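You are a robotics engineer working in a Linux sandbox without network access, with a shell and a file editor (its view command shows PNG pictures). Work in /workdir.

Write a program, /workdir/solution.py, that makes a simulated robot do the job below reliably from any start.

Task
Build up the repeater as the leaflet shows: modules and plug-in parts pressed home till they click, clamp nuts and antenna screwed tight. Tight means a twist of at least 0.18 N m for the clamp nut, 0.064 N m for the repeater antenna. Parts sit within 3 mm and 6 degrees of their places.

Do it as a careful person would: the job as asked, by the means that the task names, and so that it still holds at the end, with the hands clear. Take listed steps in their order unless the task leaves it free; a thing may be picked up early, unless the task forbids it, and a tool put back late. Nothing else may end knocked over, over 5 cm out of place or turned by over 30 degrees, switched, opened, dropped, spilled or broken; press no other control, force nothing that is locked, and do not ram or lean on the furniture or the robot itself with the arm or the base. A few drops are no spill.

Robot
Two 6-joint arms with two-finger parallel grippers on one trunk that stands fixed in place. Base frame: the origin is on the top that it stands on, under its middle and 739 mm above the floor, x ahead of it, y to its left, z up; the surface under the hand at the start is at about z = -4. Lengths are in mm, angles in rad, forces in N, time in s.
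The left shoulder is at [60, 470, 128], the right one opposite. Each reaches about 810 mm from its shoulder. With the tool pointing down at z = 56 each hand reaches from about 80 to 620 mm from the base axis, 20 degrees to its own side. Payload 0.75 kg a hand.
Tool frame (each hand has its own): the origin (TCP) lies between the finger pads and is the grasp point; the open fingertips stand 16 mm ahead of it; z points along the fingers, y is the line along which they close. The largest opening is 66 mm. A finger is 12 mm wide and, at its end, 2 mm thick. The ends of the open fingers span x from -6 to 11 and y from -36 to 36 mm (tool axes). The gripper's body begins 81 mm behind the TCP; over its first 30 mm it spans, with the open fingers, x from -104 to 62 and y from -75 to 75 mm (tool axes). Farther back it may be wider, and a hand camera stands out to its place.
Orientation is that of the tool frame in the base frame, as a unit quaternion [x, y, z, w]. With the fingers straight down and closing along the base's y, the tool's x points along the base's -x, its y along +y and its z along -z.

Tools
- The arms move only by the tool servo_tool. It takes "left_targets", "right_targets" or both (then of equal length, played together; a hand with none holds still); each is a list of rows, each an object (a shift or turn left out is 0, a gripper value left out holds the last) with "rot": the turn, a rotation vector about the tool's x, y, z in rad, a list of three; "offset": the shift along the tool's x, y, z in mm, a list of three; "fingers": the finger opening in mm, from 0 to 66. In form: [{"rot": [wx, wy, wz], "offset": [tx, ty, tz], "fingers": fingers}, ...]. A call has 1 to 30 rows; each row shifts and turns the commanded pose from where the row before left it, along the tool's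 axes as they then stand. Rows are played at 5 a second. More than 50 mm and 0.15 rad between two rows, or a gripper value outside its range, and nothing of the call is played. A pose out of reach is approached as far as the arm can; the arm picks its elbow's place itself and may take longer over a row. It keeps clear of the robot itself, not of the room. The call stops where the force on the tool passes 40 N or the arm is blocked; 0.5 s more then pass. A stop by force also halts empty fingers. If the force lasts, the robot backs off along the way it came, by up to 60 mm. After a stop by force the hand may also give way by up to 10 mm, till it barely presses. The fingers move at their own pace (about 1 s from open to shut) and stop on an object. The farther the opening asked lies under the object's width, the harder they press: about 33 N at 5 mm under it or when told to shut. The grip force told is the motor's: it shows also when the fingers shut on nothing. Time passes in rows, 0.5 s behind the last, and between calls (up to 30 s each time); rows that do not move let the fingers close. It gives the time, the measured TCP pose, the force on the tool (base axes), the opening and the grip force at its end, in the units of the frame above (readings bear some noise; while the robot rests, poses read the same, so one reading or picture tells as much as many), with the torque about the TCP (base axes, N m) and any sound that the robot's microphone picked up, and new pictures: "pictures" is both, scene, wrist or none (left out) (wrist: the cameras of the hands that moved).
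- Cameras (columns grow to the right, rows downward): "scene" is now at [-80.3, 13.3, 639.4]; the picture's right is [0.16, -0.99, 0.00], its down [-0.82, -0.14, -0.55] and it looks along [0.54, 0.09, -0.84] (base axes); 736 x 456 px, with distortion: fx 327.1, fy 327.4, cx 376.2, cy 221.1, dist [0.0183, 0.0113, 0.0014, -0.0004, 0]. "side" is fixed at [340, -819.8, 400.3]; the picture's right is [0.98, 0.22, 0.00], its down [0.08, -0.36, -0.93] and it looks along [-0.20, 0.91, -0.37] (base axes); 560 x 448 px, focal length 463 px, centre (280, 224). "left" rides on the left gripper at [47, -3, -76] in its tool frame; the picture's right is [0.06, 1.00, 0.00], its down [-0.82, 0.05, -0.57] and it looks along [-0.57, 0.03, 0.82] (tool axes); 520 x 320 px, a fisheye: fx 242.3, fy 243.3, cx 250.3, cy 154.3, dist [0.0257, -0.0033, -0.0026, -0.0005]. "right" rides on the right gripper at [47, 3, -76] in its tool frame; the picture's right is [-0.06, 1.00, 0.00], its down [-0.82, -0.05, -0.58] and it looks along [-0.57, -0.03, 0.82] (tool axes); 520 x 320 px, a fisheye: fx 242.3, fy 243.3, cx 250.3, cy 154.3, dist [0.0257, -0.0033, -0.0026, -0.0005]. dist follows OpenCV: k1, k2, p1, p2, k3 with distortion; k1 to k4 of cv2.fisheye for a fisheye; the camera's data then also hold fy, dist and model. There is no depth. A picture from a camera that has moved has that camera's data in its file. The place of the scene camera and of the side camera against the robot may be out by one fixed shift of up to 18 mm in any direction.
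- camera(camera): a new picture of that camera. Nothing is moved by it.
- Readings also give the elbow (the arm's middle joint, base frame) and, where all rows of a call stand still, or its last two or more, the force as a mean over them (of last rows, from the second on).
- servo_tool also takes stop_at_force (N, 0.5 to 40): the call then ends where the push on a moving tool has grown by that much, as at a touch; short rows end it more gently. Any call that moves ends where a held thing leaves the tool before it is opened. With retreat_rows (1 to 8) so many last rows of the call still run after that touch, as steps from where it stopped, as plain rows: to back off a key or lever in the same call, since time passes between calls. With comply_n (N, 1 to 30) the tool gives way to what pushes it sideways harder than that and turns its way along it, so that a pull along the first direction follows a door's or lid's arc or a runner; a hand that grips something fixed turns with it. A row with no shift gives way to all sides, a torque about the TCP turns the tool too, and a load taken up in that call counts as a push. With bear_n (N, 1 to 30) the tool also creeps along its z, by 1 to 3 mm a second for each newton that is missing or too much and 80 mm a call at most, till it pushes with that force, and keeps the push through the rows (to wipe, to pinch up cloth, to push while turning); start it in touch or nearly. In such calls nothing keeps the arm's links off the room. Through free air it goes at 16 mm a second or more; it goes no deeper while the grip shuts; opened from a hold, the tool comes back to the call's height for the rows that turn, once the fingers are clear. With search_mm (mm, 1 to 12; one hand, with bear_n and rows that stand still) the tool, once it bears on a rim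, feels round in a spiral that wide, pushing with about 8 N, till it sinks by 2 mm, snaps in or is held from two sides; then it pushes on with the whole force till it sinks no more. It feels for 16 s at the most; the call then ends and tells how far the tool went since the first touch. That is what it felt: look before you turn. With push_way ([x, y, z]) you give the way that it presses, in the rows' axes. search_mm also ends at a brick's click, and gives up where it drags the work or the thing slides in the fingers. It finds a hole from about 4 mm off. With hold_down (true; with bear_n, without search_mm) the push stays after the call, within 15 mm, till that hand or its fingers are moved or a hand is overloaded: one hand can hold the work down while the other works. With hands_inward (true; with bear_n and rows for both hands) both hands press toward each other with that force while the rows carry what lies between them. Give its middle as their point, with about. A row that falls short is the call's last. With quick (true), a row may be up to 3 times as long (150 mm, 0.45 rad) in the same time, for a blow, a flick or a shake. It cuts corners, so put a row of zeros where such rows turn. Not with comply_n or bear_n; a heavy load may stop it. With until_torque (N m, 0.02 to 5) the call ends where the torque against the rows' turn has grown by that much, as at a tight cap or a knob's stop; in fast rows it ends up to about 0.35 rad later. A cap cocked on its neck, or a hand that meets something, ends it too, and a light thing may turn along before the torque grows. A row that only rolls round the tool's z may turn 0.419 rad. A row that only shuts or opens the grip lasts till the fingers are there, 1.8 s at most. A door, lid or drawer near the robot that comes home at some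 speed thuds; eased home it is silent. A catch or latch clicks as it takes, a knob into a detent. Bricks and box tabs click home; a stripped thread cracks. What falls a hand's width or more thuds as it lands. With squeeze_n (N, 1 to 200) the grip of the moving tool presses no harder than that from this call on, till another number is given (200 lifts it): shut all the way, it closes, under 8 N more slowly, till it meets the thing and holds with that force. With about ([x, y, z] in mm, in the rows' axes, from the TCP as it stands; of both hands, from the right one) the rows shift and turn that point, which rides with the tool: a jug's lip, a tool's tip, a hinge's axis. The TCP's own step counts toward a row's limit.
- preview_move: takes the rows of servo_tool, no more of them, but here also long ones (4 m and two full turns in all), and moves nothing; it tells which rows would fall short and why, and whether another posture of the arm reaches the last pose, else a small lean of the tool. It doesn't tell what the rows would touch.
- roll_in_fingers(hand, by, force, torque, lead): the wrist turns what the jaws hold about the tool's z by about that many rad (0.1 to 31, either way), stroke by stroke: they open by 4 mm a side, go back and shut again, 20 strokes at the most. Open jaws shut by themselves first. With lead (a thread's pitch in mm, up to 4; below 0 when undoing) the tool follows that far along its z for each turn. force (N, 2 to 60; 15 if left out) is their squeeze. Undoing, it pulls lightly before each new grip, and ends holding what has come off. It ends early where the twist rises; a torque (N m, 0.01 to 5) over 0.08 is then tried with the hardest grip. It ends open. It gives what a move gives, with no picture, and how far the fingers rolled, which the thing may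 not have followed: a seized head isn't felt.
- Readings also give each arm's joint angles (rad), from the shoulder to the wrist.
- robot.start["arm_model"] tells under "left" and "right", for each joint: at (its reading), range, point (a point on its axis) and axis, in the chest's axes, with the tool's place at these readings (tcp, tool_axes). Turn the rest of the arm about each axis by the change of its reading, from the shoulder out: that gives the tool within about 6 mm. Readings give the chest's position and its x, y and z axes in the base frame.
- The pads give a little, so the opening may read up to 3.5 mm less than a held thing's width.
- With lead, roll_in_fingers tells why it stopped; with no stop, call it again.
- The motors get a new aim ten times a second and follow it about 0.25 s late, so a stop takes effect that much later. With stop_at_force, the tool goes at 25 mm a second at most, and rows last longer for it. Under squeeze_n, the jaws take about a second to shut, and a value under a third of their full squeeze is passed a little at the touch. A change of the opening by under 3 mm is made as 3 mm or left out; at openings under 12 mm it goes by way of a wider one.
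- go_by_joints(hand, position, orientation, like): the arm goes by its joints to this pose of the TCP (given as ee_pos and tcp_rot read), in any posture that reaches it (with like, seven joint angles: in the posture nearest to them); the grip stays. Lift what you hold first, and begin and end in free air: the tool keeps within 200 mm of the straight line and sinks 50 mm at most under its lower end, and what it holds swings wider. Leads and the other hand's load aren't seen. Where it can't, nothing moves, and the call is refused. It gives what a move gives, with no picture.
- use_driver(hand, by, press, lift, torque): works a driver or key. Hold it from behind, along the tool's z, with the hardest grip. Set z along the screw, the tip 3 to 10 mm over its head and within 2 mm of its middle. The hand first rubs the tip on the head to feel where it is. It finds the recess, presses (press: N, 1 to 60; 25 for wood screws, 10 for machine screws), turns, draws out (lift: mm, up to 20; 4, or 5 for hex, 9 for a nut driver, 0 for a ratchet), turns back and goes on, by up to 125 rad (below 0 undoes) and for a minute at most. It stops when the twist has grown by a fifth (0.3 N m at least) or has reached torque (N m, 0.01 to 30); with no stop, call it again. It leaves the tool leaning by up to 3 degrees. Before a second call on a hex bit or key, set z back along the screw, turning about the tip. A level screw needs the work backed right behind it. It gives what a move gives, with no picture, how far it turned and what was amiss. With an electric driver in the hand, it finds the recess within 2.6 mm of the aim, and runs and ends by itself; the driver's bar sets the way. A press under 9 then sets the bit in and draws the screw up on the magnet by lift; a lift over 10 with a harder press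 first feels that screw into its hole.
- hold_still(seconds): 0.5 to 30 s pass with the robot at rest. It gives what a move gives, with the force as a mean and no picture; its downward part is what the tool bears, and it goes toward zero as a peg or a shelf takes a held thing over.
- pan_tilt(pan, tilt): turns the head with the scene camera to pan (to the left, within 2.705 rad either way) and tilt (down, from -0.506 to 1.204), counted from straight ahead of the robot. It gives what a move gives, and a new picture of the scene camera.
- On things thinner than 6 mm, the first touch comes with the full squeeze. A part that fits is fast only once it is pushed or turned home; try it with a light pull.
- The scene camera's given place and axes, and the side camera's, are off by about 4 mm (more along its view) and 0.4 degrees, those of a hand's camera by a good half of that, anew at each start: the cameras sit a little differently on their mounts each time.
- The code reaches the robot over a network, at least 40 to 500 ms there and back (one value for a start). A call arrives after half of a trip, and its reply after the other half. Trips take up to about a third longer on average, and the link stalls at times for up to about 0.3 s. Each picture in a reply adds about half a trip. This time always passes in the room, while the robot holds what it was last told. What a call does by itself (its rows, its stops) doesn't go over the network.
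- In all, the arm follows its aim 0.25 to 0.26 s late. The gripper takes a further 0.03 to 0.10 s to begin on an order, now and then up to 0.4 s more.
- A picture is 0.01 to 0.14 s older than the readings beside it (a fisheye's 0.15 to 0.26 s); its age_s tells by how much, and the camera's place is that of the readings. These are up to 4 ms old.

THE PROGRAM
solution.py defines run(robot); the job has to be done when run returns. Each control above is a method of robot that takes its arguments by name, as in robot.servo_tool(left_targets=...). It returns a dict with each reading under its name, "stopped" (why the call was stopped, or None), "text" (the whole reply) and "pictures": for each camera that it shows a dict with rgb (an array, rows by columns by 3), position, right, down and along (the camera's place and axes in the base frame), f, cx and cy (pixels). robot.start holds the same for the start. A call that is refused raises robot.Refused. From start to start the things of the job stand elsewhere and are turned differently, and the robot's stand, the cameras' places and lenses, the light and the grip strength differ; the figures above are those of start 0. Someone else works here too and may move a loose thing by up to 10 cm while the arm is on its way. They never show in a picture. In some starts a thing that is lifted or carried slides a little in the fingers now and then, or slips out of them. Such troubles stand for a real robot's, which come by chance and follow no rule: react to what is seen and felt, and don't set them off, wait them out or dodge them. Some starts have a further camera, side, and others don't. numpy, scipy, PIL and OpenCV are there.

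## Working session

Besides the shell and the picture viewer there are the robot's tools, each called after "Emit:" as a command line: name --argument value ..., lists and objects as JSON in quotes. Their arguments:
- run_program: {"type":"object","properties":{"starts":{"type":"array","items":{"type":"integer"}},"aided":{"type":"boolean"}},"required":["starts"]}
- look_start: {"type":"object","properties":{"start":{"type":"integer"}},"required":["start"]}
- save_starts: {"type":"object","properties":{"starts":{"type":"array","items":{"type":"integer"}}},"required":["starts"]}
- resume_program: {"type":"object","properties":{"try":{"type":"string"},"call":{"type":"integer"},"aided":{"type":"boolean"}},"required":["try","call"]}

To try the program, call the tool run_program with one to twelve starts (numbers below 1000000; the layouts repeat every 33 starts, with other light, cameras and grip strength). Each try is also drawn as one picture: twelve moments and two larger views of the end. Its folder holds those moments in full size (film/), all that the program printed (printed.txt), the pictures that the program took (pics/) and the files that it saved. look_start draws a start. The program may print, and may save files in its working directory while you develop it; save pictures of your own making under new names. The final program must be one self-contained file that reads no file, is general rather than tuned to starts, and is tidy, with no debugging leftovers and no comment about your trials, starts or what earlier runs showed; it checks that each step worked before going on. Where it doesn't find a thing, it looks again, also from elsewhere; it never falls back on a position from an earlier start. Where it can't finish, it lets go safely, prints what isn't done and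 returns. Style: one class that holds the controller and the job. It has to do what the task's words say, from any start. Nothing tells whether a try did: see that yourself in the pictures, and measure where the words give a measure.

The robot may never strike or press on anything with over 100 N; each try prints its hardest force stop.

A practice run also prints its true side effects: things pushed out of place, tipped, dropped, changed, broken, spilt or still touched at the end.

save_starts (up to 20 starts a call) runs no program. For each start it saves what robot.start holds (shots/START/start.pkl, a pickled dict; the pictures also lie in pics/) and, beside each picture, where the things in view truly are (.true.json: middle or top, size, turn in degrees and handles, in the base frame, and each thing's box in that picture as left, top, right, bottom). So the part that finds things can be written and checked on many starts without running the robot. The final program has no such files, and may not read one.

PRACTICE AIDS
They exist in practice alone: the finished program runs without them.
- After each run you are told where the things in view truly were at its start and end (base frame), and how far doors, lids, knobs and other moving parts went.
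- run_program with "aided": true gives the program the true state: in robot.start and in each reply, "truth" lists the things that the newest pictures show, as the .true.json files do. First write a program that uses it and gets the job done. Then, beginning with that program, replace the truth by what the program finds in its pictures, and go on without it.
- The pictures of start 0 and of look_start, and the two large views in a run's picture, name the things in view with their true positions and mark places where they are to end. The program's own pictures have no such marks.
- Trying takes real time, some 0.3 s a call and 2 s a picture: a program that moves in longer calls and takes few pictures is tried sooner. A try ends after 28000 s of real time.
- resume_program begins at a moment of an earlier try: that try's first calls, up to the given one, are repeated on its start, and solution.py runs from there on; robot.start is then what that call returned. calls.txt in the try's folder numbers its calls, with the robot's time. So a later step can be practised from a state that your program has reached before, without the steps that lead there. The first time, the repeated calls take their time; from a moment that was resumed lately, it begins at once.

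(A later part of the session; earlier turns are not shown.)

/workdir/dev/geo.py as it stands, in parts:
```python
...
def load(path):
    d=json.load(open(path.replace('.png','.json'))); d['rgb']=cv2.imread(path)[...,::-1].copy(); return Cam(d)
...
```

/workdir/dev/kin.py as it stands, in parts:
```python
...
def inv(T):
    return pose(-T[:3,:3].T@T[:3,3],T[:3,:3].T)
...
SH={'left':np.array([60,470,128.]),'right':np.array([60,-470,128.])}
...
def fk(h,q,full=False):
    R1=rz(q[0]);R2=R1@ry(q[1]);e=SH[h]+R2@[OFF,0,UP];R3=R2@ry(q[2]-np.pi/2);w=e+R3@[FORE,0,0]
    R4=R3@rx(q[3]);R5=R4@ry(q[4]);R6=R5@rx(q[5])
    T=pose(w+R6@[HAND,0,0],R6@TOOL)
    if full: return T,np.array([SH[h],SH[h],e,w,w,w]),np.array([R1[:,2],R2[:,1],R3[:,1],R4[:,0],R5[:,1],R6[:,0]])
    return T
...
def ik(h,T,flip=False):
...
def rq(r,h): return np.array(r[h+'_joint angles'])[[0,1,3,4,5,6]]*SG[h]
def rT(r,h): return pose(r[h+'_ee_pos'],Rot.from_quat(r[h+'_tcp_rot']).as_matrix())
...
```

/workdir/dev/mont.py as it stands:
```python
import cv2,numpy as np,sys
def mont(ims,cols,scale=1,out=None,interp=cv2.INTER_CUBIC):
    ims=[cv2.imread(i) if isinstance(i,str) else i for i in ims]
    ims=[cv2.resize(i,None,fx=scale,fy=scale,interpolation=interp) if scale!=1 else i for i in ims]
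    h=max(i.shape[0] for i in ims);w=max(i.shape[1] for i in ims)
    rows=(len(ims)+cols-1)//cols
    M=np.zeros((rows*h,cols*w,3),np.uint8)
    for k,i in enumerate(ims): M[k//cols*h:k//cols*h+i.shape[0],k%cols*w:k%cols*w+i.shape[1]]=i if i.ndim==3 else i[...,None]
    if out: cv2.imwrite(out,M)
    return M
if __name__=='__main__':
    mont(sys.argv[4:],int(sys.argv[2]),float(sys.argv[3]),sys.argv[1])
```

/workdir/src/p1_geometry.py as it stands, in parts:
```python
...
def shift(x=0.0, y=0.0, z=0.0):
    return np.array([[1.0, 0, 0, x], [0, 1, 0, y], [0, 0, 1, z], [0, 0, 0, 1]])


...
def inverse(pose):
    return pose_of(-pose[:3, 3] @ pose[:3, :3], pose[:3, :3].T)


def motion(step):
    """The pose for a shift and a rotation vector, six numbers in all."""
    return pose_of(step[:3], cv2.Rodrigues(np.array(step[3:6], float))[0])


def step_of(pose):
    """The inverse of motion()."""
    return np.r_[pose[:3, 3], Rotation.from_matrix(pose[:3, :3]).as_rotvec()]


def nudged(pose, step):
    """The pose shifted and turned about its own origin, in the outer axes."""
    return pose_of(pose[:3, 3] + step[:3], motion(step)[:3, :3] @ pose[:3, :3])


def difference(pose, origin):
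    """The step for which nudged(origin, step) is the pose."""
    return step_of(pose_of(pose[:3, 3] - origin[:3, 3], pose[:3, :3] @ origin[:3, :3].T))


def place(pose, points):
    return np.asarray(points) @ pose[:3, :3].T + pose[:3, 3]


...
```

```bash
cd /workdir && cat dev/core.py dev/kin.py dev/geo1.py dev/geo2.py dev/kin1.py dev/ba.py
```

```text
import os,glob
os.environ.setdefault('OPENBLAS_NUM_THREADS','1')
for f in sorted(glob.glob('/workdir/src/p*.py')): exec(compile(open(f).read(),f,'exec'))
import pickle,json,time
from mont import mont
np.set_printoptions(precision=2,suppress=True,linewidth=180)
def loadpic(path):
    d=json.load(open(path.replace('.png','.json'))); d['rgb']=cv2.imread(path)[...,::-1].copy(); return d
def draw(sights,sc=2,crop=None,gamma=.75,text=None):
    v=sights[0].view;im=(255*(np.clip(v.rgb[...,::-1],0,255)/255)**gamma).astype(np.uint8)
    im=cv2.resize(im,None,fx=sc,fy=sc,interpolation=cv2.INTER_CUBIC);allp=[]
    for s in sights:
        l=outline(s)
        if not len(l.pixels):continue
        g,c=find_edges(v,l,np.full(len(l.pixels),2.5));allp.append(l.pixels)
        for p,gg,cc in zip(l.pixels,g,c):
            q=((p+.5)*sc-.5)*4
            cv2.circle(im,(int(q[0]),int(q[1])),4,(0,255,0) if cc>.5 and abs(gg)<1.2 else (0,255,255) if cc>.5 else (0,0,255),-1,cv2.LINE_AA,2)
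    if crop:
        c=(allp[0].mean(0)*sc).astype(int) if allp else np.array(im.shape[1::-1])//2
        w,h=(crop,crop) if np.isscalar(crop) else crop
        x=int(np.clip(c[0]-w//2,0,im.shape[1]-w));y=int(np.clip(c[1]-h//2,0,im.shape[0]-h));im=im[y:y+h,x:x+w].copy()
    if text: cv2.putText(im,text,(4,14),0,.45,(0,0,0),3);cv2.putText(im,text,(4,14),0,.45,(255,255,255),1)
    return im
def truth(s):
    return json.load(open(f'/workdir/shots/{s}/pics/000_scene.true.json'))['things']
import numpy as np, time, pickle
from scipy.spatial.transform import Rotation as Rot
def frame(z,x):
    z=np.array(z,float);z/=np.linalg.norm(z);x=np.array(x,float);x=x-z*(x@z);x/=np.linalg.norm(x)
    return np.stack([x,np.cross(z,x),z],1)
def pose(p=(0,0,0),R=None):
    T=np.eye(4);T[:3,3]=p
    if R is not None:T[:3,:3]=R
    return T
def rx(a): c,s=np.cos(a),np.sin(a);return np.array([[1,0,0],[0,c,-s],[0,s,c]])
def ry(a): c,s=np.cos(a),np.sin(a);return np.array([[c,0,s],[0,1,0],[-s,0,c]])
def rz(a): c,s=np.cos(a),np.sin(a);return np.array([[c,-s,0],[s,c,0],[0,0,1]])
def inv(T):
    return pose(-T[:3,:3].T@T[:3,3],T[:3,:3].T)
def rv(R): return Rot.from_matrix(R[:3,:3]).as_rotvec()
def rot(v): return Rot.from_rotvec(v).as_matrix()
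SH={'left':np.array([60,470,128.]),'right':np.array([60,-470,128.])}
SG={'left':np.array([-1,1,1,-1,1,-1.]),'right':np.ones(6)}
OFF,UP,FORE,HAND=59.55,300.,300.,199.75
TOOL=np.array([[0,0,1.],[0,1,0],[-1,0,0]])
LO=np.array([-3.054,-1.815,.035,-3.054,-1.8326,-3.054]);HI=np.array([3.054,1.2217,3.1066,3.054,2.199,3.054])
def fk(h,q,full=False):
    R1=rz(q[0]);R2=R1@ry(q[1]);e=SH[h]+R2@[OFF,0,UP];R3=R2@ry(q[2]-np.pi/2);w=e+R3@[FORE,0,0]
    R4=R3@rx(q[3]);R5=R4@ry(q[4]);R6=R5@rx(q[5])
    T=pose(w+R6@[HAND,0,0],R6@TOOL)
    if full: return T,np.array([SH[h],SH[h],e,w,w,w]),np.array([R1[:,2],R2[:,1],R3[:,1],R4[:,0],R5[:,1],R6[:,0]])
    return T
def jac(h,q):
    T,P,A=fk(h,q,True)
    return np.vstack([np.cross(A,T[:3,3]-P).T,A.T])
def ik(h,T,flip=False):
    R6=T[:3,:3]@TOOL.T;w=T[:3,3]-R6[:,0]*HAND-SH[h]
    q1=np.arctan2(w[1],w[0]);r=np.hypot(w[0],w[1]);d=np.hypot(r,w[2]);L=np.hypot(OFF,UP)
    c=(L*L+d*d-FORE**2)/(2*L*d)
    if abs(c)>1:return None
    a=np.arctan2(r,w[2])-np.arccos(c);q2=a-np.arctan2(OFF,UP)
    q3=np.arctan2(r-L*np.sin(a),w[2]-L*np.cos(a))-q2
    M=(rz(q1)@ry(q2+q3-np.pi/2)).T@R6
    s=-1 if flip else 1
    q5=s*np.arccos(np.clip(M[0,0],-1,1));q4=np.arctan2(s*M[1,0],-s*M[2,0]);q6=np.arctan2(s*M[0,1],s*M[0,2])
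    return np.array([q1,q2,q3,q4,q5,q6])
def rq(r,h): return np.array(r[h+'_joint angles'])[[0,1,3,4,5,6]]*SG[h]
def rT(r,h): return pose(r[h+'_ee_pos'],Rot.from_quat(r[h+'_tcp_rot']).as_matrix())
DOWN=frame([0,0,-1],[-1,0,0])
class Bot:
    def __init__(s,robot):
        s.robot=robot;s.r=robot.start;s.cmd={h:rT(s.r,h) for h in SH};s.log=[]
    def rec(s,r,tag):
        s.r=r
        s.log.append(dict({k:v for k,v in r.items() if k!='pictures'},tag=tag,cmd={h:T.copy() for h,T in s.cmd.items()},pictures=r.get('pictures')))
        if r['stopped']: print('STOP',tag,r['stopped'])
        return r
    def go(s,h,T,flip=False,tag='go'):
        q=ik(h,T,flip)*SG[h]
        r=s.robot.go_by_joints(hand=h,position=T[:3,3].tolist(),orientation=Rot.from_matrix(T[:3,:3]).as_quat().tolist(),like=np.insert(q,2,0).tolist())
        s.cmd[h]=rT(r,h) if r['stopped'] else T.copy()
        return s.rec(r,tag)
    def play(s,h,Ts,fingers=None,tag='',**kw):
        rows=[];C=s.cmd[h]
        for T in Ts:
            D=inv(C)@T;C=T;rows.append({'offset':D[:3,3].tolist(),'rot':rv(D).tolist()})
        if fingers is not None:rows[0]['fingers']=fingers
        r=s.robot.servo_tool(**{h+'_targets':rows},**kw)
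        s.cmd[h]=rT(r,h) if r['stopped'] else C.copy()
        return s.rec(r,tag)
    def line(s,h,T,step=40,hold=0,**kw):
        C=s.cmd[h];w=rv(inv(C)@T);d=T[:3,3]-C[:3,3]
        n=max(1,int(np.ceil(max(np.linalg.norm(d)/step,np.linalg.norm(w)/.14))))
        return s.play(h,[pose(C[:3,3]+d*k/n,C[:3,:3]@rot(w*k/n)) for k in range(1,n+1)]+[T]*hold,**kw)
    def save(s): pickle.dump(s.log,open('log.pkl','wb'))
def att(yaw,pitch): return rz(np.radians(yaw))@ry(-np.radians(pitch))@DOWN
CAMP=np.array([47,0,-76.])
def view(target,R,dist,up=12):
    a=np.radians(35-up);d=np.array([-np.sin(a),0,np.cos(a)])
    return pose(np.array(target,float)-R@(CAMP+d*dist),R)
def feas(h,T,m=0.03):
    out=[]
    for f in (False,True):
        q=ik(h,T,f)
        if q is not None and (q>LO+m).all() and (q<HI-m).all(): out.append(f)
    return out
from ba import *
import kin
exec(open('fing3.py').read().split('V=[]')[0])
@memo
def chassis(p):
    W,D,H,pit,bw,bl,gz,gw,gl,gy,px,py,ph,pd,sh,sd,ax,ay,ah,ad,lz,lw,lh=p
    S=[]
    for k,c in enumerate(('red','blue','green','yellow')):
        x=(k-1.5)*pit
        S+=[oblong(np.array([x,0,H]),bw,bl,'dark'),oblong(np.array([x,gy,gz]),gw,gl,'gold'),oblong(np.array([x,-D/2,lz]),lw,lh,c,EX,EZ)]
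    xs=[-135,-94.5,-61.5,-42.5,-9.5,9.5,42.5,61.5,94.5,135]
    S+=[solid((a,-74,0),(b,74,H)) for a,b in zip(xs[::2],xs[1::2])]+[solid((-135,-74,0),(135,-60.5,H)),solid((-135,60.5,0),(135,74,H))]
    for s in (-1,1): S+=[disc(np.array([s*px,py,ph]),pd,'light'),rod(sd,ph,sh,'light',s*px,py)]
    S+=[disc(np.array([ax,ay,ah]),ad,'light')]
    return model(*S)
PC=np.array([270,150,36,52,33.5,121.5,6,8,60,0,118,48,66,16,88,6,118,-50,46,20,29,32,8.]);NC='W,D,H,pit,bw,bl,gz,gw,gl,gy,px,py,ph,pd,sh,sd,ax,ay,ah,ad,lz,lw,lh'.split(',')
@memo
def tray(p):
    W,D,H,px,py,lp,ld,cw,cd,fw,fd=p
    S=[oblong(np.array([0,0,H]),W,D,'light')]
    for k in range(4):
        x=(k-1.5)*px;S.append(oblong(np.array([x,-py/2,H]),cw,cd,'dark'))
        if k<3:S+=[disc(np.array([x+s*lp,-1.5*py,H]),ld,'dark') for s in (-1,1)]
        if k<2:S.append(oblong(np.array([x,py/2,H]),fw,fd,'dark'))
    return model(*S)
PT=np.array([240,208,20,60,52,17,6,14,7,22,4.5]);NT='W,D,H,px,py,lp,ld,cw,cd,fw,fd'.split(',')
def fmask(v,mount,w,grow=3):
    m=np.zeros(v.rgb.shape[:2],np.uint8)
    prof=[(16.3,-1,8.3,0,1.5),(-14,-12,16.5,3,13),(-40,-21.5,23,5.5,20),(-50,-25,28,6.5,21),(-62,-25,28,7,21),(-75,-25,24,7,21)]
    for s in (-1,1):
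        for a,b in zip(prof,prof[1:]):
            P=np.array([(x,s*(w/2+y),r[0]) for r in (a,b) for x in r[1:3] for y in r[3:5]])
            cv2.fillConvexPoly(m,cv2.convexHull(project(v,place(inverse(mount),P)).round().astype(np.int32)),1)
    U,Vv=np.meshgrid(np.arange(m.shape[1]),np.arange(m.shape[0]));m[np.hypot(U-v.centre[0],Vv-v.centre[1])>265]=1
    v.clear=cv2.dilate(m,cv2.getStructuringElement(2,(2*grow+1,)*2))==0
if __name__=='__main__':
    ims=[];DB={}
    for run,s in (('006',8),('006',12),('006',19)):
        L=pickle.load(open(f'../runs/{run}_start{s}/log.pkl','rb'));k=[t for t in truth(s) if t['name']=='plan key'][0]
        K=shift(*(np.array(k['centre'])-[0,0,31]))@turn_z(k['yaw']*DEG);T0=K@shift(-90,78)
        sc=make_view([e for e in L if e['tag']=='scene'][0]['pictures']['scene'])
        r=fit(lambda x:[sight_of(sc,tray(PT),T0,nudged(sc.pose,x))],[5,5,5,.008,.008,.008]);sx=r.x
        C0=T0@shift(-295,-22)
        r2=fit(lambda x:[sight_of(sc,chassis(PC),C0@shift(x[0],x[1])@turn_z(x[2]),nudged(sc.pose,sx))],[15,15,.03]);print(r.x,r.share,r2.x,r2.share)
        C0=C0@shift(*r2.x[:2])@turn_z(r2.x[2]);V=[]
        for h in kin.SH:
            for e in [e for e in L if e['tag']=='cal' and h in e['pictures']]:
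                v=make_view(e['pictures'][h]);fmask(v,inverse(kin.rT(e,h))@v.pose,66,9)
                r=fit(lambda x:[sight_of(v,chassis(PC),C0,nudged(v.pose,x)),sight_of(v,tray(PT),T0,nudged(v.pose,x),[(chassis(PC),C0)])],[6,6,6,.045,.045,.045],5)
                V.append((h,e,v,r.x,r.share))
            print(h,np.array([a[4] for a in V[-24:]]))
        for h,e,v,x,sh in V[3::24]: ims.append(draw([sight_of(v,chassis(PC),C0,nudged(v.pose,x)),sight_of(v,tray(PT),T0,nudged(v.pose,x))],1.5,text=f'{sh:.2f}'))
        for a in V:a[2].slopes={}
        DB[s]=(sc,sx,C0,T0,V)
    pickle.dump(DB,open('/tmp/db.pkl','wb'));mont(ims,2,1,'../v/b.png')
from geo1 import *
DB=pickle.load(open('/tmp/db.pkl','rb'))
G=[];X=[]
for s,(sc,sx,C0,T0,V) in DB.items():
    G.append((s,sc,T0));X.append(sx)
    for h,e,v,x,sh in V: G.append((s,v,T0));X.append(x)
p=np.r_[PC,PT,-299,-6,0];a=len(PC);b=a+len(PT)
ps=np.full(len(p),4.);ps[a+2]=1e-3;ps[a+3]=1e-3;ps[-1]=.02
def S(i,p,x):
    s,v,T0=G[i];C0=T0@shift(p[-3],p[-2])@turn_z(p[-1]);c=nudged(v.pose,x)
    return [sight_of(v,chassis(p[:a].copy()),C0,c),sight_of(v,tray(p[a:b].copy()),T0,c,[(chassis(PC),C0)])]
p,sd,X,sh=ba(range(len(G)),p,ps,X,[20,20,20,.1,.1,.1],S,[6,4,3,2.5,2.5])
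print({n:round(float(v),2) for n,v in zip(NC,p)});print({n:round(float(v),2) for n,v in zip(NT,p[a:])},p[-3:]*[1,1,57])
pickle.dump((p,X,sh),open('/tmp/ba.pkl','wb'))
mont([draw(S(i,p,X[i]),1.5,text=f'{sh[i]:.2f}') for i in np.argsort(sh)[:4]],2,1,'../v/b.png')
from geo1 import *
DB=pickle.load(open('/tmp/db.pkl','rb'));p,X,sh=pickle.load(open('/tmp/ba.pkl','rb'));i=0;R={}
for s,(sc,sx,C0,T0,V) in DB.items():
    print(s,'scene',X[i]*[1,1,1,57,57,57]);i+=1
    for h,e,v,x,_ in V:
        C=nudged(v.pose,X[i]);a=len(PC);C0=T0@shift(p[-3],p[-2])@turn_z(p[-1])
        r=fit(lambda x:[sight_of(v,chassis(p[:a].copy()),C0,nudged(C,x)),sight_of(v,tray(p[a:-3].copy()),T0,nudged(C,x),[(chassis(PC),C0)])],[9,9,9,.1,.1,.1],0)
        R.setdefault((s,h),[]).append(({k:e[k] for k in e if k!='pictures'},v.pose,C,r.cov));i+=1
pickle.dump(R,open('/tmp/poses.pkl','wb'))
for k in list(R)[:2]:
    for e,P,C,cov in R[k][:14]:
        T=kin.rT(e,k[1]);M=inverse(T)@P
        print(k,kin.rq(e,k[1]),step_of(inverse(T)@C@inverse(M))*[1,1,1,57.3,57.3,57.3],np.sqrt(np.diag(cov))*[1,1,1,57,57,57])
from core import *
def ba(groups,p,ps,X,xs,sights,reaches,verbose=True):
    """groups i with local params X[i] (prior sd xs, mean 0) and shared p (prior sd ps about start). sights(i,p,x)"""
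    p0=p.copy();n=len(p);ps=np.broadcast_to(ps,n)
    for reach in reaches:
        H=np.diag(1/ps**2.);g=-(p-p0)/ps**2.;loc=[];sh=[];rms=[]
        for i in groups:
            m=len(X[i]);s_=xs(i) if callable(xs) else xs;Hh=np.zeros((n+m,n+m));gg=np.zeros(n+m)
            Hh[n:,n:]+=np.diag(1/np.array(s_)**2.);gg[n:]-=X[i]/np.array(s_)**2.
            S0=sights(i,p,X[i]);L0=[outline(s) for s in S0]
            D=[[outline(s) for s in sights(i,p+a[:n]*1e-6,X[i]+a[n:]*1e-6)] for a in np.eye(n+m)]
            f=t=0
            for k,(s,l) in enumerate(zip(S0,L0)):
                if not len(l.pixels) or any(len(d[k].pixels)!=len(l.pixels) for d in D):continue
                gap,c=find_edges(s.view,l,np.full(len(l.pixels),float(reach)))
                J=np.stack([dot(d[k].pixels-l.pixels,l.normals)*1e6 for d in D],1);wt=l.weights*c/(1+(gap/max(.7,.3*reach))**2)**(1 if reach>3 else 2)
                rms.append(np.sqrt((wt*gap**2).sum()/(wt.sum()+1e-9)))
                f+=(l.weights*c*(abs(gap)<1.2)).sum();t+=l.weights.sum();wt=wt*2
                Hh+=J.T@(J*wt[:,None]);gg+=J.T@(gap*wt)
            sh.append(f/(t+1e-9));K=np.linalg.inv(Hh[n:,n:]);B=Hh[:n,n:]
            H=H+Hh[:n,:n]-B@K@B.T;g=g+gg[:n]-B@K@gg[n:];loc.append((K,B,gg[n:]))
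        d=np.linalg.solve(H,g);p=p+d
        for i,(K,B,gl) in zip(groups,loc): X[i]=X[i]+K@(gl-B.T@d)
        if verbose: print(reach,np.percentile(sh,[5,50,95]),round(np.median(rms),2))
    return p,np.sqrt(np.diag(np.linalg.inv(H))),X,sh
def memo(f):
    C={}
    def g(*a):
        k=tuple(x.tobytes() if isinstance(x,np.ndarray) else x for x in a)
        if k not in C:
            if len(C)>600:C.clear()
            C[k]=f(*a)
        return C[k]
    return g
```

View /workdir/start0/pics/000_scene.png

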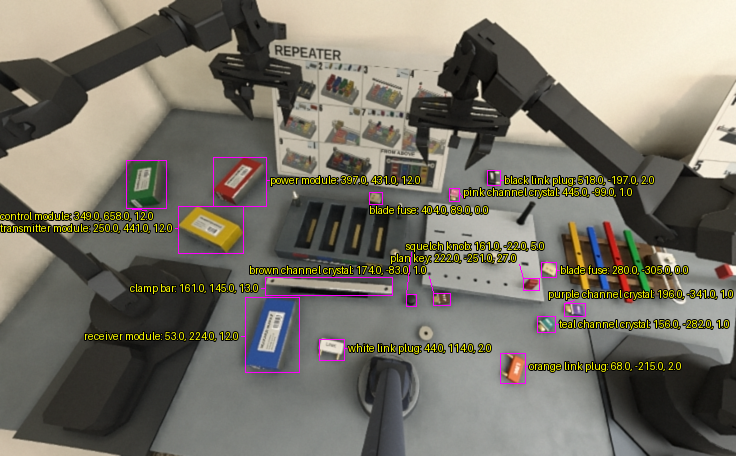

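```bash
cd /workdir && cat solution.py && ls -la /tmp/*.pkl && cat dev/fing3.py && cat > dev/kin2.py <<'EOF'
from core import *
import kin
from scipy.optimize import least_squares
R=pickle.load(open('/tmp/poses.pkl','rb'))
for k in list(R)[:2]:
    for e,P,C,cov in R[k][:24]:
        T=kin.rT(e,k[1]);M=inverse(T)@P
        print(k,kin.rq(e,k[1]),step_of(inverse(T)@C@inverse(M))*[1,1,1,57.3,57.3,57.3],np.sqrt(np.diag(cov))*[1,1,1,57,57,57])
EOF
cd dev && python kin2.py
```

```text
import sys;sys.path.insert(0,'/workdir/dev')
from kin import *
HP=np.array([[0,36,16],[0,-36,16],[62,30,-81],[62,-30,-81],[30,75,-81],[30,-75,-81],[-30,75,-81],[-30,-75,-81],[-110,25,-96],[-110,-25,-96],[-110,0,-130],[0,0,-200.]])
def run(robot):
    b=Bot(robot);rng=np.random.default_rng(1)
    tr={t['name']:t for t in robot.start['truth']}
    K=pose(np.array(tr['plan key']['centre'])-[0,0,31],rz(np.radians(tr['plan key']['yaw'])))
    def free(h,q):
        if (q<LO+.05).any() or (q>HI-.05).any() or q[4]<.3: return False
        T=fk(h,q);W=HP@T[:3,:3].T+T[:3,3];P=(W-K[:3,3])@K[:3,:3]
        if np.hypot(W[:,0]+20,W[:,1]).min()<110 or np.hypot(*(W-SH[h]).T[:2]).min()<170: return False
        return P[:,2].min()>125 and (P[:,1]-0.68*P[:,2]).max()<140
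    def path(h,q1):
        q0=ik(h,b.cmd[h]);n=int(np.ceil(max(np.abs(q1-q0).sum()/.13,np.abs(q1-q0)[:3].sum()*700/45)))+1
        return [q0+(q1-q0)*k/n for k in range(1,n+1)]
    def move(h,q1,**kw):
        Ts=[fk(h,q) for q in path(h,q1)];Ts+=Ts[-1:]*2
        while len(Ts)>30: b.play(h,Ts[:27]);Ts=Ts[27:]
        b.play(h,Ts,**kw)
    P={'left':pose([300,520,300],DOWN),'right':pose([300,-450,300],DOWN)}
    for h in P: b.go(h,P[h])
    b.rec(robot.camera(camera='scene'),'scene')
    for h in P:
        n=0
        while n<24:
            tgt=[-370,30,30] if rng.random()<(.85 if h=='left' else .25) else [-90,70,20]
            tgt=K[:3,:3]@(tgt+rng.normal(size=3)*[30,20,0])+K[:3,3]
            R=att(rng.uniform(-180,180),rng.uniform(-60,25))@rx(rng.normal()*.15)
            q=ik(h,view(tgt,R,rng.uniform(190,330),up=14))
            if q is None or not all(free(h,x) for x in path(h,q)): continue
            move(h,q,pictures='wrist',tag='cal');n+=1
        q=ik(h,b.cmd[h]);q[1]-=.2;move(h,q);move(h,ik(h,P[h]))
    for h in P:
        q=ik(h,P[h]);q[4]-=1.0;move(h,q)
        for f in (66,45,25,0): b.play(h,[b.cmd[h]]*5,fingers=f,pictures='wrist',tag='fing')
    b.go('right',pose([300,-130,300],att(90,70)));b.play('right',[b.cmd['right']],fingers=66)
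    for yaw,f in ((0,66),(-90,66),(-90,20),(90,20)):
        b.go('left',pose([300,60,190],att(yaw,0)));b.play('left',[b.cmd['left']]*4,fingers=f)
        b.play('right',[b.cmd['right']],pictures='wrist',tag='other')
    b.save()
-rw-r--r-- 1 agent agent     15199 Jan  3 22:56 /tmp/ba.pkl
-rw-r--r-- 1 agent agent 753335285 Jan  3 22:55 /tmp/db.pkl
-rw-r--r-- 1 agent agent    787011 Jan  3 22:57 /tmp/poses.pkl
from ba import *
import kin
@memo
def finger(w,p):
    E=[]
    for s in (-1,1):
        f=lambda x,y,z:np.array([x,s*(w/2+y),z])
        A,Ao,B=f(p[0],p[6],p[2]),f(p[0],p[5],p[2]),f(p[1],p[6],p[7]);RB=f(p[3],p[8],-30);RA=f(p[9],p[4],-14)
        for a,b in ((RA,Ao),(A,B),(B,RB)):
            if s<0:a,b=b,a
            E.append(strokes(a,b,0*EX,0*EX,'dark',spacing=1.5))
    return Record(edges=np.vstack(E),boxes=[])
V=[]
for s in range(40):
    d=pickle.load(open(f'../shots/{s}/start.pkl','rb'))
    for h in kin.SH:
        v=make_view(d['pictures'][h]);v.pose=inverse(kin.rT(d,h))@v.pose;V.append([(v,d[h+'_grip_width'])])
for s in (8,12,19):
    L=pickle.load(open(f'../runs/006_start{s}/log.pkl','rb'))
    for h in kin.SH:
        G=[]
        for e in L:
            if e['tag']=='fing' and h in e['pictures'] and e[h+'_grip_width']>10:
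                v=make_view(e['pictures'][h]);v.pose=inverse(kin.rT(e,h))@v.pose if not G else G[0][0].pose;G.append((v,e[h+'_grip_width']))
        V.append(G)

p=np.array([8.2,-1,16.3,-17.6,12.5,1.2,0,16.3,4.5,16.5]);xs=[1.8,1.4,2.3,.003,.003,.003]
S=lambda i,p,x:[sight_of(v,finger(w,p),np.eye(4),nudged(v.pose,x)) for v,w in V[i]]
for it in range(2):
    X=[fit(lambda x:S(i,p,x),xs).x for i in range(len(V))]
    p,sd,X,sh=ba(range(len(V)),p,2.,X,xs,S,[7,5,4,3,2.5]);X=np.array(X)
    print(p,sd,X.mean(0)*[1,1,1,57,57,57],X.std(0)*[1,1,1,57,57,57])
for i in (16,80,17,81,24,82,25,83,38,84,39,85): print(X[i]*[1,1,1,57,57,57],round(sh[i],2))
print(X[:80:2].mean(0),X[1:80:2].mean(0))
mont([draw(S(i,p,X[i])[:1],2,(760,400)) for i in (0,82)],2,1,'../v/a.png')
(8, 'left') [-1.06  0.02  1.73  0.07  1.29 -0.01] [ 5.8   2.79 -2.22 -0.1   1.74 -2.12] [0.91 0.53 0.78 0.1  0.23 0.09]
(8, 'left') [-0.89 -0.44  2.09 -0.27  0.91 -2.42] [-7.53  5.32  0.9  -0.78 -0.92 -1.63] [3.27 2.97 2.02 0.54 0.63 0.23]
(8, 'left') [-0.78  0.01  1.68 -0.39  1.27 -1.7 ] [-2.46  4.3  -3.08 -2.27  0.15 -1.91] [1.8  1.28 0.74 0.24 0.38 0.1 ]
(8, 'left') [-0.87  0.54  0.86 -0.04  1.87  2.44] [-2.49 -7.71 -2.45  0.65 -2.14 -2.01] [1.29 0.77 0.62 0.14 0.29 0.08]
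(8, 'left') [-1.18  0.53  1.19  0.29  1.71  1.45] [ 7.1  -6.4  -2.11  2.   -0.91 -1.82] [1.11 0.65 0.37 0.17 0.32 0.08]
(8, 'left') [-0.65 -0.14  1.75 -0.18  1.48  1.05] [ 3.96 -2.22 -0.34  1.99  0.27 -2.03] [1.55 0.45 1.12 0.13 0.32 0.08]
(8, 'left') [-1.18 -0.34  2.01  0.09  1.14 -0.54] [ 4.36  4.3   0.46 -1.39  1.15 -2.05] [1.28 1.17 1.41 0.23 0.29 0.15]
(8, 'left') [-0.93  0.45  1.08 -0.08  1.91 -0.21] [ 5.95  5.94 -3.52  0.24  1.89 -1.72] [1.74 1.06 0.69 0.21 0.39 0.09]
(8, 'left') [-1.06  0.52  1.1  -0.12  1.62 -1.24] [-0.05  7.9  -4.77 -1.76  0.6  -1.85] [1.23 0.67 0.63 0.13 0.33 0.08]
(8, 'left') [-1.12  0.22  1.36  0.27  1.7   1.08] [ 7.01 -5.59 -0.5   1.34  0.36 -2.25] [3.42 1.02 0.94 0.2  0.68 0.07]
(8, 'left') [-1.21  0.17  1.32  0.3   1.75  0.8 ] [ 7.95 -2.61 -0.25  1.42  0.94 -1.94] [2.77 0.85 1.11 0.15 0.51 0.08]
(8, 'left') [-1.23  0.64  1.02  0.36  1.81  0.95] [ 9.12 -3.67 -1.63  1.62  0.39 -2.02] [1.32 0.64 0.4  0.16 0.36 0.07]
(8, 'left') [-1.19  0.64  0.7   0.43  2.14  1.27] [ 8.05 -6.8  -0.18  1.81 -0.46 -2.08] [3.75 1.5  0.53 0.26 0.7  0.08]
(8, 'left') [-0.87  0.47  1.05 -0.28  1.8  -1.26] [-0.31  7.79 -4.24 -1.76  0.88 -1.73] [1.69 0.81 0.44 0.15 0.36 0.07]
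(8, 'left') [-1.42  0.43  1.35  0.63  1.8   0.62] [ 9.57 -2.45  0.85  0.92  1.29 -2.5 ] [1.46 1.06 0.98 0.19 0.38 0.11]
(8, 'left') [-0.92 -0.06  1.97 -0.17  1.    0.56] [ 4.46 -0.82 -1.55  1.01  1.28 -1.98] [0.66 0.32 0.58 0.08 0.2  0.07]
(8, 'left') [-1.19  0.24  1.37  0.38  1.68  0.98] [ 7.63 -5.01 -0.51  1.31  0.65 -2.29] [2.86 0.95 0.94 0.18 0.59 0.07]
(8, 'left') [-0.67  0.17  1.4  -0.51  1.57 -1.01] [ 1.21  6.17 -2.86 -1.5   1.32 -1.73] [2.04 0.73 0.78 0.14 0.38 0.07]
(8, 'left') [-1.1   0.44  0.86 -0.08  1.92 -0.98] [ 2.    9.5  -3.38 -1.48  0.95 -1.94] [1.9  1.29 0.98 0.2  0.34 0.09]
(8, 'left') [-1.1   0.45  1.14  0.07  1.81  0.04] [ 7.63  3.85 -3.32  0.38  1.69 -1.93] [1.   0.61 0.56 0.11 0.24 0.07]
(8, 'left') [-1.22  0.45  1.15  0.45  1.69  1.31] [ 8.72 -6.1  -0.38  1.94 -0.59 -2.12] [1.32 0.92 0.42 0.18 0.28 0.09]
(8, 'left') [-0.74 -0.35  2.14 -0.24  1.07  0.68] [ 3.71 -2.37 -0.05  1.09  1.14 -1.94] [0.91 0.4  0.92 0.11 0.22 0.09]
(8, 'left') [-1.05  0.7   0.7  -0.11  1.12 -2.95] [-4.04 -5.04 -3.44 -0.92 -2.29 -2.43] [1.63 0.84 0.39 0.14 0.33 0.08]
(8, 'left') [-0.9   0.19  1.58 -0.04  1.31  1.19] [ 5.08 -3.43 -1.22  1.85 -0.03 -1.96] [1.62 0.4  0.55 0.11 0.43 0.07]
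(8, 'right') [0.49 0.01 1.6  0.37 1.54 1.09] [ 7.04  1.04 -3.71 -3.27  1.24  0.29] [2.2  1.37 0.97 0.23 0.39 0.11]
(8, 'right') [ 1.35  0.02  1.73 -0.45  1.48  2.44] [ 11.26 -12.07  -4.77   0.73   3.13   0.33] [1.32 1.61 1.92 0.26 0.36 0.21]
(8, 'right') [ 0.48  0.15  1.45  0.14  1.45 -2.09] [-5.22 -7.64 -3.58  3.52 -1.37  0.46] [2.09 1.1  1.26 0.19 0.41 0.14]
(8, 'right') [0.61 0.22 1.32 0.31 1.65 1.32] [ 8.36 -0.79 -2.65 -2.87  1.98 -0.04] [2.   1.83 0.59 0.31 0.36 0.12]
(8, 'right') [0.4  0.22 1.52 0.64 1.67 1.13] [ 6.22 -0.44 -2.35 -3.47  1.49 -0.1 ] [1.64 0.9  0.65 0.16 0.3  0.1 ]
(8, 'right') [ 1.02  0.51  1.01 -0.25  1.68 -2.65] [ -3.37 -12.48  -2.27   3.69   0.2   -0.07] [1.41 0.74 0.39 0.14 0.32 0.1 ]
(8, 'right') [0.63 0.38 1.23 0.1  1.83 0.04] [ 0.55  3.69 -0.46 -2.86 -2.28 -0.6 ] [1.84 2.14 0.85 0.44 0.38 0.15]
(8, 'right') [ 0.99  0.4   1.27 -0.25  1.62  0.93] [ 8.47  2.14 -1.62 -3.39  0.66  0.05] [0.84 0.61 0.39 0.11 0.22 0.1 ]
(8, 'right') [ 1.02 -0.18  1.79 -0.12  1.49  0.87] [ 9.53  5.48 -3.32 -3.3   0.15  0.34] [1.24 0.93 1.22 0.15 0.26 0.09]
(8, 'right') [ 0.38  0.16  1.62  0.2   1.41 -2.08] [-4.07 -7.15 -2.34  3.4  -1.62  0.54] [1.57 0.62 1.08 0.14 0.38 0.13]
(8, 'right') [ 0.52  0.27  1.55  0.17  1.37 -2.31] [-4.7  -8.86 -3.04  3.67 -0.48  0.57] [1.05 1.59 1.03 0.34 0.26 0.23]
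(8, 'right') [ 0.98  0.55  1.06 -0.37  1.73 -1.3 ] [-8.64 -2.04 -0.73  1.24 -3.55 -0.46] [1.31 0.61 0.46 0.12 0.32 0.09]
(8, 'right') [ 1.11  0.16  1.7  -0.25  1.11  2.33] [ 9.69 -9.51 -4.13 -0.09  3.    1.23] [0.92 0.7  0.64 0.14 0.27 0.11]
(8, 'right') [ 1.11 -0.06  1.72 -0.42  1.4  -1.2 ] [-10.6   -1.83  -4.89   1.26  -3.46   0.46] [1.86 1.36 0.94 0.25 0.35 0.09]
(8, 'right') [ 0.94  0.01  1.74 -0.27  1.07 -2.78] [  0.01 -12.22  -5.41   3.19   0.91   1.49] [1.76 0.81 0.39 0.14 0.36 0.09]
(8, 'right') [1.14 0.54 0.99 0.02 1.48 0.24] [ 0.67  7.27 -2.89 -2.89 -1.85  0.38] [0.92 0.68 0.75 0.14 0.25 0.1 ]
(8, 'right') [ 1.07  0.66  0.93 -0.21  1.85  2.14] [ 9.48 -9.6   0.42 -0.46  3.2  -0.49] [0.88 0.54 0.39 0.14 0.24 0.12]
(8, 'right') [ 0.98 -0.32  1.94 -0.17  1.37 -0.37] [-4.81  6.71 -4.86 -1.4  -3.25  0.59] [1.46 0.74 1.32 0.14 0.29 0.11]
(8, 'right') [ 0.66  0.2   1.55  0.09  1.34 -1.78] [-7.4  -6.66 -3.26  2.81 -2.23  0.68] [1.3  0.68 0.7  0.13 0.32 0.1 ]
(8, 'right') [ 1.2   0.71  0.74 -0.13  1.47 -2.62] [ -1.74 -14.37  -2.95   3.33   0.16   0.56] [1.23 0.88 0.45 0.21 0.32 0.08]
(8, 'right') [ 1.16  0.82  0.69 -0.72  2.12 -1.24] [-7.36 -1.59  0.57  1.1  -3.28 -1.43] [1.39 0.74 0.31 0.14 0.33 0.09]
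(8, 'right') [ 1.4   0.59  1.08 -0.4   1.31  0.98] [ 8.6   5.7  -3.6  -2.92  0.37  0.74] [0.42 0.73 0.6  0.11 0.16 0.13]
(8, 'right') [ 1.07 -0.09  1.85 -0.46  1.3  -1.72] [-9.53 -7.13 -5.13  2.64 -2.51  0.69] [1.66 0.73 0.69 0.13 0.34 0.09]
(8, 'right') [1.04 0.42 1.25 0.25 1.18 2.04] [10.33 -6.11 -2.71 -1.02  2.85  1.24] [1.03 0.65 0.46 0.13 0.24 0.07]
```

```bash
cd /workdir/dev && cp /tmp/poses.pkl /tmp/ba.pkl . && cat > kin2.py <<'EOF'
from core import *
import kin
from scipy.optimize import least_squares
R=pickle.load(open('poses.pkl','rb'))
def grav(h,q):
    T,P,A=kin.fk(h,q,True)
    # masses kg at points
    M=[(0.79,P[1]+(P[2]-P[1])*.68,1),(0.32,P[2]+(P[3]-P[2])*.35,2),(.41,P[2]+(P[3]-P[2])*.84,3),(.115,P[3]+A[5]*47,4),(.75,T[:3,3]+T[:3,:3]@[-8,0,-100],5)]
    return np.array([sum(m*9.81*np.cross(c-P[j],[0,0,-1e-3])@A[j] for m,c,l in M if l>=j) for j in range(6)])
D={}
for k in R:
    D[k]=[]
    for e,P,C,cov in R[k]:
        T=kin.rT(e,k[1]);q=kin.rq(e,k[1]);q=kin.ik(k[1],T)
        cov=cov*.25+np.diag([.1,.1,.1,.0003,.0003,.0003])**2
        D[k].append((q,inverse(T)@P,C,np.linalg.cholesky(np.linalg.inv(cov)).T,grav(k[1],q),kin.ik(k[1],e['cmd'][k[1]])))
def solve(s,spec,verbose=True):
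    names=[('w',[3,3,5,.003,.003,.01]),('sc',[.02])]+[((h,n),v) for h in kin.SH for n,v in spec.items()]
    sp=np.concatenate([v for n,v in names]);idx=dict(zip([n for n,v in names],np.split(np.arange(len(sp)),np.cumsum([len(v) for n,v in names])[:-1])))
    def res(y,raw=False):
        x=y*sp;out=[];g=lambda n:x[idx[n]] if n in idx else np.zeros(6)
        W=shift(300,0,0)@motion(g('w'))@shift(-300,0,0)
        for h in kin.SH:
            B=shift(*kin.SH[h])@motion(g((h,'base')))@shift(*-kin.SH[h]);Mo=g((h,'mount'))
            for q,M,C,L,tau,qc in D[s,h]:
                qq=q+g((h,'off'))+g((h,'flex'))*tau+g((h,'gain'))*(q-[0,0,1.5,0,1.5,0])+g((h,'lash'))*np.tanh(tau/.02)+g((h,'sin'))*np.sin(q)+g((h,'cos'))*np.cos(q)+g((h,'cmd'))*(qc-q)
                T=kin.fk(h,qq)@shift(*g((h,'len'))[:3])
                Cm=B@T@nudged(M,Mo);Ct=W@C;Ct[:3,3]=(Ct[:3,3]-[300,-250,0])*(1+x[idx['sc']])+[300,-250,0]
                d=difference(Cm,Ct)
                out.append(np.r_[L@d,(place(Cm,[0,40,250])-place(Ct,[0,40,250]))] if raw else L@d)
        return np.array(out) if raw else np.r_[np.concatenate(out),y]
    y=np.zeros(len(sp))
    for it in range(3):
        r=res(y);J=np.stack([(res(y+1e-4*a)-r)*1e4 for a in np.eye(len(y))],1);y=y-np.linalg.lstsq(J,r,rcond=None)[0]
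    sd=np.sqrt(np.diag(np.linalg.inv(J.T@J)))*sp
    r=res(y,True);print(s,list(spec),'chi',np.sqrt((r[:,:6]**2).mean()).round(2),'pt rms',r[:,6:].std(0))
    if verbose:
        for n in idx:
            k=np.where(sp[idx[n]]<.5,1000,1);print('   ',n,(y*sp)[idx[n]]*k,sd[idx[n]]*k)
    return r
if __name__=='__main__':
    off=[.03]*6;mount=[2,2,2,.005,.005,.005];base=[3,3,3,.01,.01,.01]
    for s in (8,12,19):
        solve(s,dict(off=off,mount=mount),0)
        solve(s,dict(off=off,mount=mount,flex=[.01]*6),1)
        solve(s,dict(off=off,mount=mount,flex=[.01]*6,base=base),0)
        solve(s,dict(off=off,mount=mount,flex=[.01]*6,gain=[.01]*6),0)
        solve(s,dict(off=off,mount=mount,flex=[.01]*6,lash=[.01]*6),0)
        solve(s,dict(off=off,mount=mount,flex=[.01]*6,cmd=[.4]*6),0)
EOF
python kin2.py
```

```text
8 ['off', 'mount'] chi 2.06 pt rms [0.55 0.38 0.78]
8 ['off', 'mount', 'flex'] chi 1.84 pt rms [0.53 0.37 0.78]
    w [ 4.54  5.64 -1.01  2.69 -2.61 11.78] [0.21 0.16 0.25 0.33 0.42 0.41]
    sc [1.35] [0.29]
    ('left', 'off') [ 20.46  -9.66  11.3   -1.66  44.47 -25.58] [0.37 1.37 2.92 0.28 0.43 4.92]
    ('left', 'mount') [ 0.62  0.1   2.4  -3.1  -5.11 -0.6 ] [0.1  0.25 0.25 0.28 0.33 4.9 ]
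    ('left', 'flex') [ 0.   -0.03 -3.06  6.8   4.77  5.89] [10.    0.09  0.71  1.12  1.18  9.23]
    ('right', 'off') [  0.05  -4.2  -12.86  47.03 -42.51  -9.95] [0.39 0.99 3.27 0.2  0.45 4.91]
    ('right', 'mount') [ 0.85 -3.71 -0.3   2.72 -3.74  0.34] [0.08 0.25 0.24 0.25 0.27 4.89]
    ('right', 'flex') [-0.    0.47  3.09 -4.08 -4.4  10.53] [10.    0.07  0.82  0.88  1.31  8.91]
8 ['off', 'mount', 'flex', 'base'] chi 1.64 pt rms [0.41 0.32 0.84]
8 ['off', 'mount', 'flex', 'gain'] chi 1.6 pt rms [0.42 0.29 0.71]
8 ['off', 'mount', 'flex', 'lash'] chi 1.79 pt rms [0.5  0.36 0.75]
8 ['off', 'mount', 'flex', 'cmd'] chi 1.79 pt rms [0.51 0.35 0.76]
12 ['off', 'mount'] chi 1.72 pt rms [0.42 0.29 0.66]
12 ['off', 'mount', 'flex'] chi 1.62 pt rms [0.38 0.28 0.63]
    w [ 4.7   0.28 -3.04  0.31  0.33 -3.21] [0.22 0.14 0.26 0.32 0.43 0.42]
    sc [1.16] [0.35]
    ('left', 'off') [-12.42   7.83   6.78  35.65 -22.08 -51.66] [0.36 1.35 3.45 0.28 0.41 4.93]
    ('left', 'mount') [-1.28  0.76  1.56  2.   -2.69 -2.17] [0.1  0.24 0.3  0.28 0.33 4.9 ]
    ('left', 'flex') [ 0.   -0.67 -1.79 -0.01  4.   -2.87] [10.    0.09  0.84  1.25  1.5   8.85]
    ('right', 'off') [-0.77  3.95 -3.75  0.03 -0.09  1.21] [0.42 0.97 2.96 0.2  0.38 4.91]
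    ('right', 'mount') [ 1.19  0.66 -3.03  1.71  0.42 -0.08] [0.09 0.25 0.22 0.25 0.3  4.89]
    ('right', 'flex') [-0.    0.06 -0.52  1.88 -0.3  11.42] [10.    0.08  0.75  0.84  1.17  9.21]
12 ['off', 'mount', 'flex', 'base'] chi 1.53 pt rms [0.33 0.28 0.55]
12 ['off', 'mount', 'flex', 'gain'] chi 1.58 pt rms [0.39 0.28 0.61]
12 ['off', 'mount', 'flex', 'lash'] chi 1.6 pt rms [0.38 0.28 0.64]
12 ['off', 'mount', 'flex', 'cmd'] chi 1.58 pt rms [0.38 0.27 0.63]
19 ['off', 'mount'] chi 2.54 pt rms [0.53 0.73 0.77]
19 ['off', 'mount', 'flex'] chi 2.45 pt rms [0.48 0.71 0.75]
    w [ 1.25 -0.79 -4.74 -2.85  3.63 -0.8 ] [0.18 0.18 0.28 0.38 0.41 0.38]
    sc [3.26] [0.34]
    ('left', 'off') [ 1.62  7.34 -5.62  9.26  1.82 12.78] [0.37 1.27 2.9  0.27 0.5  4.92]
    ('left', 'mount') [-0.23 -0.47  2.19 -4.09 -1.29  0.22] [0.09 0.24 0.24 0.29 0.33 4.9 ]
    ('left', 'flex') [ 0.   -0.37  3.03 -0.48  0.79 -1.1 ] [10.    0.08  0.75  1.08  1.25  9.22]
    ('right', 'off') [  8.52   6.85  12.03 -16.63 -12.14 -22.66] [0.4  1.04 3.32 0.19 0.44 4.92]
    ('right', 'mount') [-1.18  0.74  1.66  2.08 -5.81 -1.09] [0.09 0.24 0.27 0.29 0.3  4.9 ]
    ('right', 'flex') [ 0.   -0.18 -1.43 -0.37 -3.2  19.78] [10.    0.07  0.9   0.91  1.42  8.74]
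19 ['off', 'mount', 'flex', 'base'] chi 2.22 pt rms [0.34 0.69 0.67]
19 ['off', 'mount', 'flex', 'gain'] chi 2.34 pt rms [0.48 0.71 0.75]
19 ['off', 'mount', 'flex', 'lash'] chi 2.4 pt rms [0.48 0.69 0.74]
19 ['off', 'mount', 'flex', 'cmd'] chi 2.33 pt rms [0.47 0.63 0.77]
```

```bash
cd /workdir
ls runs/005_start9/pics runs/005_start0/pics | grep png | tr '\n' ' '; cat dev/mont.py; ls v
```

```text
000_left.png 000_right.png 000_scene.png 000_side.png 003_scene.png 005_left.png 007_left.png 010_left.png 013_left.png 015_left.png 018_left.png 020_left.png 023_left.png 025_left.png 028_left.png 030_left.png 035_right.png 038_right.png 041_right.png 043_right.png 046_right.png 050_right.png 055_right.png 060_right.png 065_right.png 000_left.png 000_right.png 000_scene.png 000_side.png 003_scene.png 005_left.png 007_left.png 010_left.png 012_left.png 015_left.png 017_left.png 019_left.png 022_left.png 025_left.png 027_left.png 029_left.png 035_right.png 037_right.png 040_right.png 042_right.png 045_right.png 049_right.png 054_right.png 059_right.png 064_right.png import cv2,numpy as np,sys
def mont(ims,cols,scale=1,out=None,interp=cv2.INTER_CUBIC):
    ims=[cv2.imread(i) if isinstance(i,str) else i for i in ims]
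    ims=[cv2.resize(i,None,fx=scale,fy=scale,interpolation=interp) if scale!=1 else i for i in ims]
    h=max(i.shape[0] for i in ims);w=max(i.shape[1] for i in ims)
    rows=(len(ims)+cols-1)//cols
    M=np.zeros((rows*h,cols*w,3),np.uint8)
    for k,i in enumerate(ims): M[k//cols*h:k//cols*h+i.shape[0],k%cols*w:k%cols*w+i.shape[1]]=i if i.ndim==3 else i[...,None]
    if out: cv2.imwrite(out,M)
    return M
if __name__=='__main__':
    mont(sys.argv[4:],int(sys.argv[2]),float(sys.argv[3]),sys.argv[1])
a.png
b.png
c.png
m0.png
m14.png
m20.png
m26.png
m4.png
m8.png
```

```bash
cd /workdir && P=runs/005_start9/pics; python dev/mont.py v/a.png 3 1 $P/005_left.png $P/007_left.png $P/010_left.png $P/013_left.png $P/015_left.png $P/018_left.png $P/020_left.png $P/023_left.png $P/025_left.png $P/028_left.png $P/030_left.png $P/035_right.png;  python dev/mont.py v/b.png 3 1 $P/0{38,41,43,46,50,55,60,65}_right.png runs/005_start0/pics/0{49,54,59,64}_right.png
```

```text
[ WARN:0@0.022] global loadsave.cpp:275 findDecoder imread_('runs/005_start9/pics/013_left.png'): can't open/read file: check file path/integrity
[ WARN:0@0.027] global loadsave.cpp:275 findDecoder imread_('runs/005_start9/pics/018_left.png'): can't open/read file: check file path/integrity
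[ WARN:0@0.027] global loadsave.cpp:275 findDecoder imread_('runs/005_start9/pics/020_left.png'): can't open/read file: check file path/integrity
[ WARN:0@0.027] global loadsave.cpp:275 findDecoder imread_('runs/005_start9/pics/023_left.png'): can't open/read file: check file path/integrity
[ WARN:0@0.032] global loadsave.cpp:275 findDecoder imread_('runs/005_start9/pics/028_left.png'): can't open/read file: check file path/integrity
[ WARN:0@0.032] global loadsave.cpp:275 findDecoder imread_('runs/005_start9/pics/030_left.png'): can't open/read file: check file path/integrity
Traceback (most recent call last):
  File "/workdir/dev/mont.py", line 12, in <module>
    mont(sys.argv[4:],int(sys.argv[2]),float(sys.argv[3]),sys.argv[1])
    ~~~~^^^^^^^^^^^^^^^^^^^^^^^^^^^^^^^^^^^^^^^^^^^^^^^^^^^^^^^^^^^^^^
  File "/workdir/dev/mont.py", line 5, in mont
    h=max(i.shape[0] for i in ims);w=max(i.shape[1] for i in ims)
  File "/workdir/dev/mont.py", line 5, in <genexpr>
    h=max(i.shape[0] for i in ims);w=max(i.shape[1] for i in ims)
          ^^^^^^^
AttributeError: 'NoneType' object has no attribute 'shape'
[ WARN:0@0.007] global loadsave.cpp:275 findDecoder imread_('runs/005_start9/pics/038_right.png'): can't open/read file: check file path/integrity
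[ WARN:0@0.007] global loadsave.cpp:275 findDecoder imread_('runs/005_start9/pics/041_right.png'): can't open/read file: check file path/integrity
[ WARN:0@0.007] global loadsave.cpp:275 findDecoder imread_('runs/005_start9/pics/043_right.png'): can't open/read file: check file path/integrity
[ WARN:0@0.007] global loadsave.cpp:275 findDecoder imread_('runs/005_start9/pics/046_right.png'): can't open/read file: check file path/integrity
[ WARN:0@0.007] global loadsave.cpp:275 findDecoder imread_('runs/005_start9/pics/050_right.png'): can't open/read file: check file path/integrity
[ WARN:0@0.007] global loadsave.cpp:275 findDecoder imread_('runs/005_start9/pics/055_right.png'): can't open/read file: check file path/integrity
[ WARN:0@0.007] global loadsave.cpp:275 findDecoder imread_('runs/005_start9/pics/060_right.png'): can't open/read file: check file path/integrity
[ WARN:0@0.007] global loadsave.cpp:275 findDecoder imread_('runs/005_start9/pics/065_right.png'): can't open/read file: check file path/integrity
[ WARN:0@0.007] global loadsave.cpp:275 findDecoder imread_('runs/005_start0/pics/049_right.png'): can't open/read file: check file path/integrity
[ WARN:0@0.007] global loadsave.cpp:275 findDecoder imread_('runs/005_start0/pics/054_right.png'): can't open/read file: check file path/integrity
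[ WARN:0@0.007] global loadsave.cpp:275 findDecoder imread_('runs/005_start0/pics/059_right.png'): can't open/read file: check file path/integrity
[ WARN:0@0.007] global loadsave.cpp:275 findDecoder imread_('runs/005_start0/pics/064_right.png'): can't open/read file: check file path/integrity
Traceback (most recent call last):
  File "/workdir/dev/mont.py", line 12, in <module>
    mont(sys.argv[4:],int(sys.argv[2]),float(sys.argv[3]),sys.argv[1])
    ~~~~^^^^^^^^^^^^^^^^^^^^^^^^^^^^^^^^^^^^^^^^^^^^^^^^^^^^^^^^^^^^^^
  File "/workdir/dev/mont.py", line 5, in mont
    h=max(i.shape[0] for i in ims);w=max(i.shape[1] for i in ims)
  File "/workdir/dev/mont.py", line 5, in <genexpr>
    h=max(i.shape[0] for i in ims);w=max(i.shape[1] for i in ims)
          ^^^^^^^
AttributeError: 'NoneType' object has no attribute 'shape'
```

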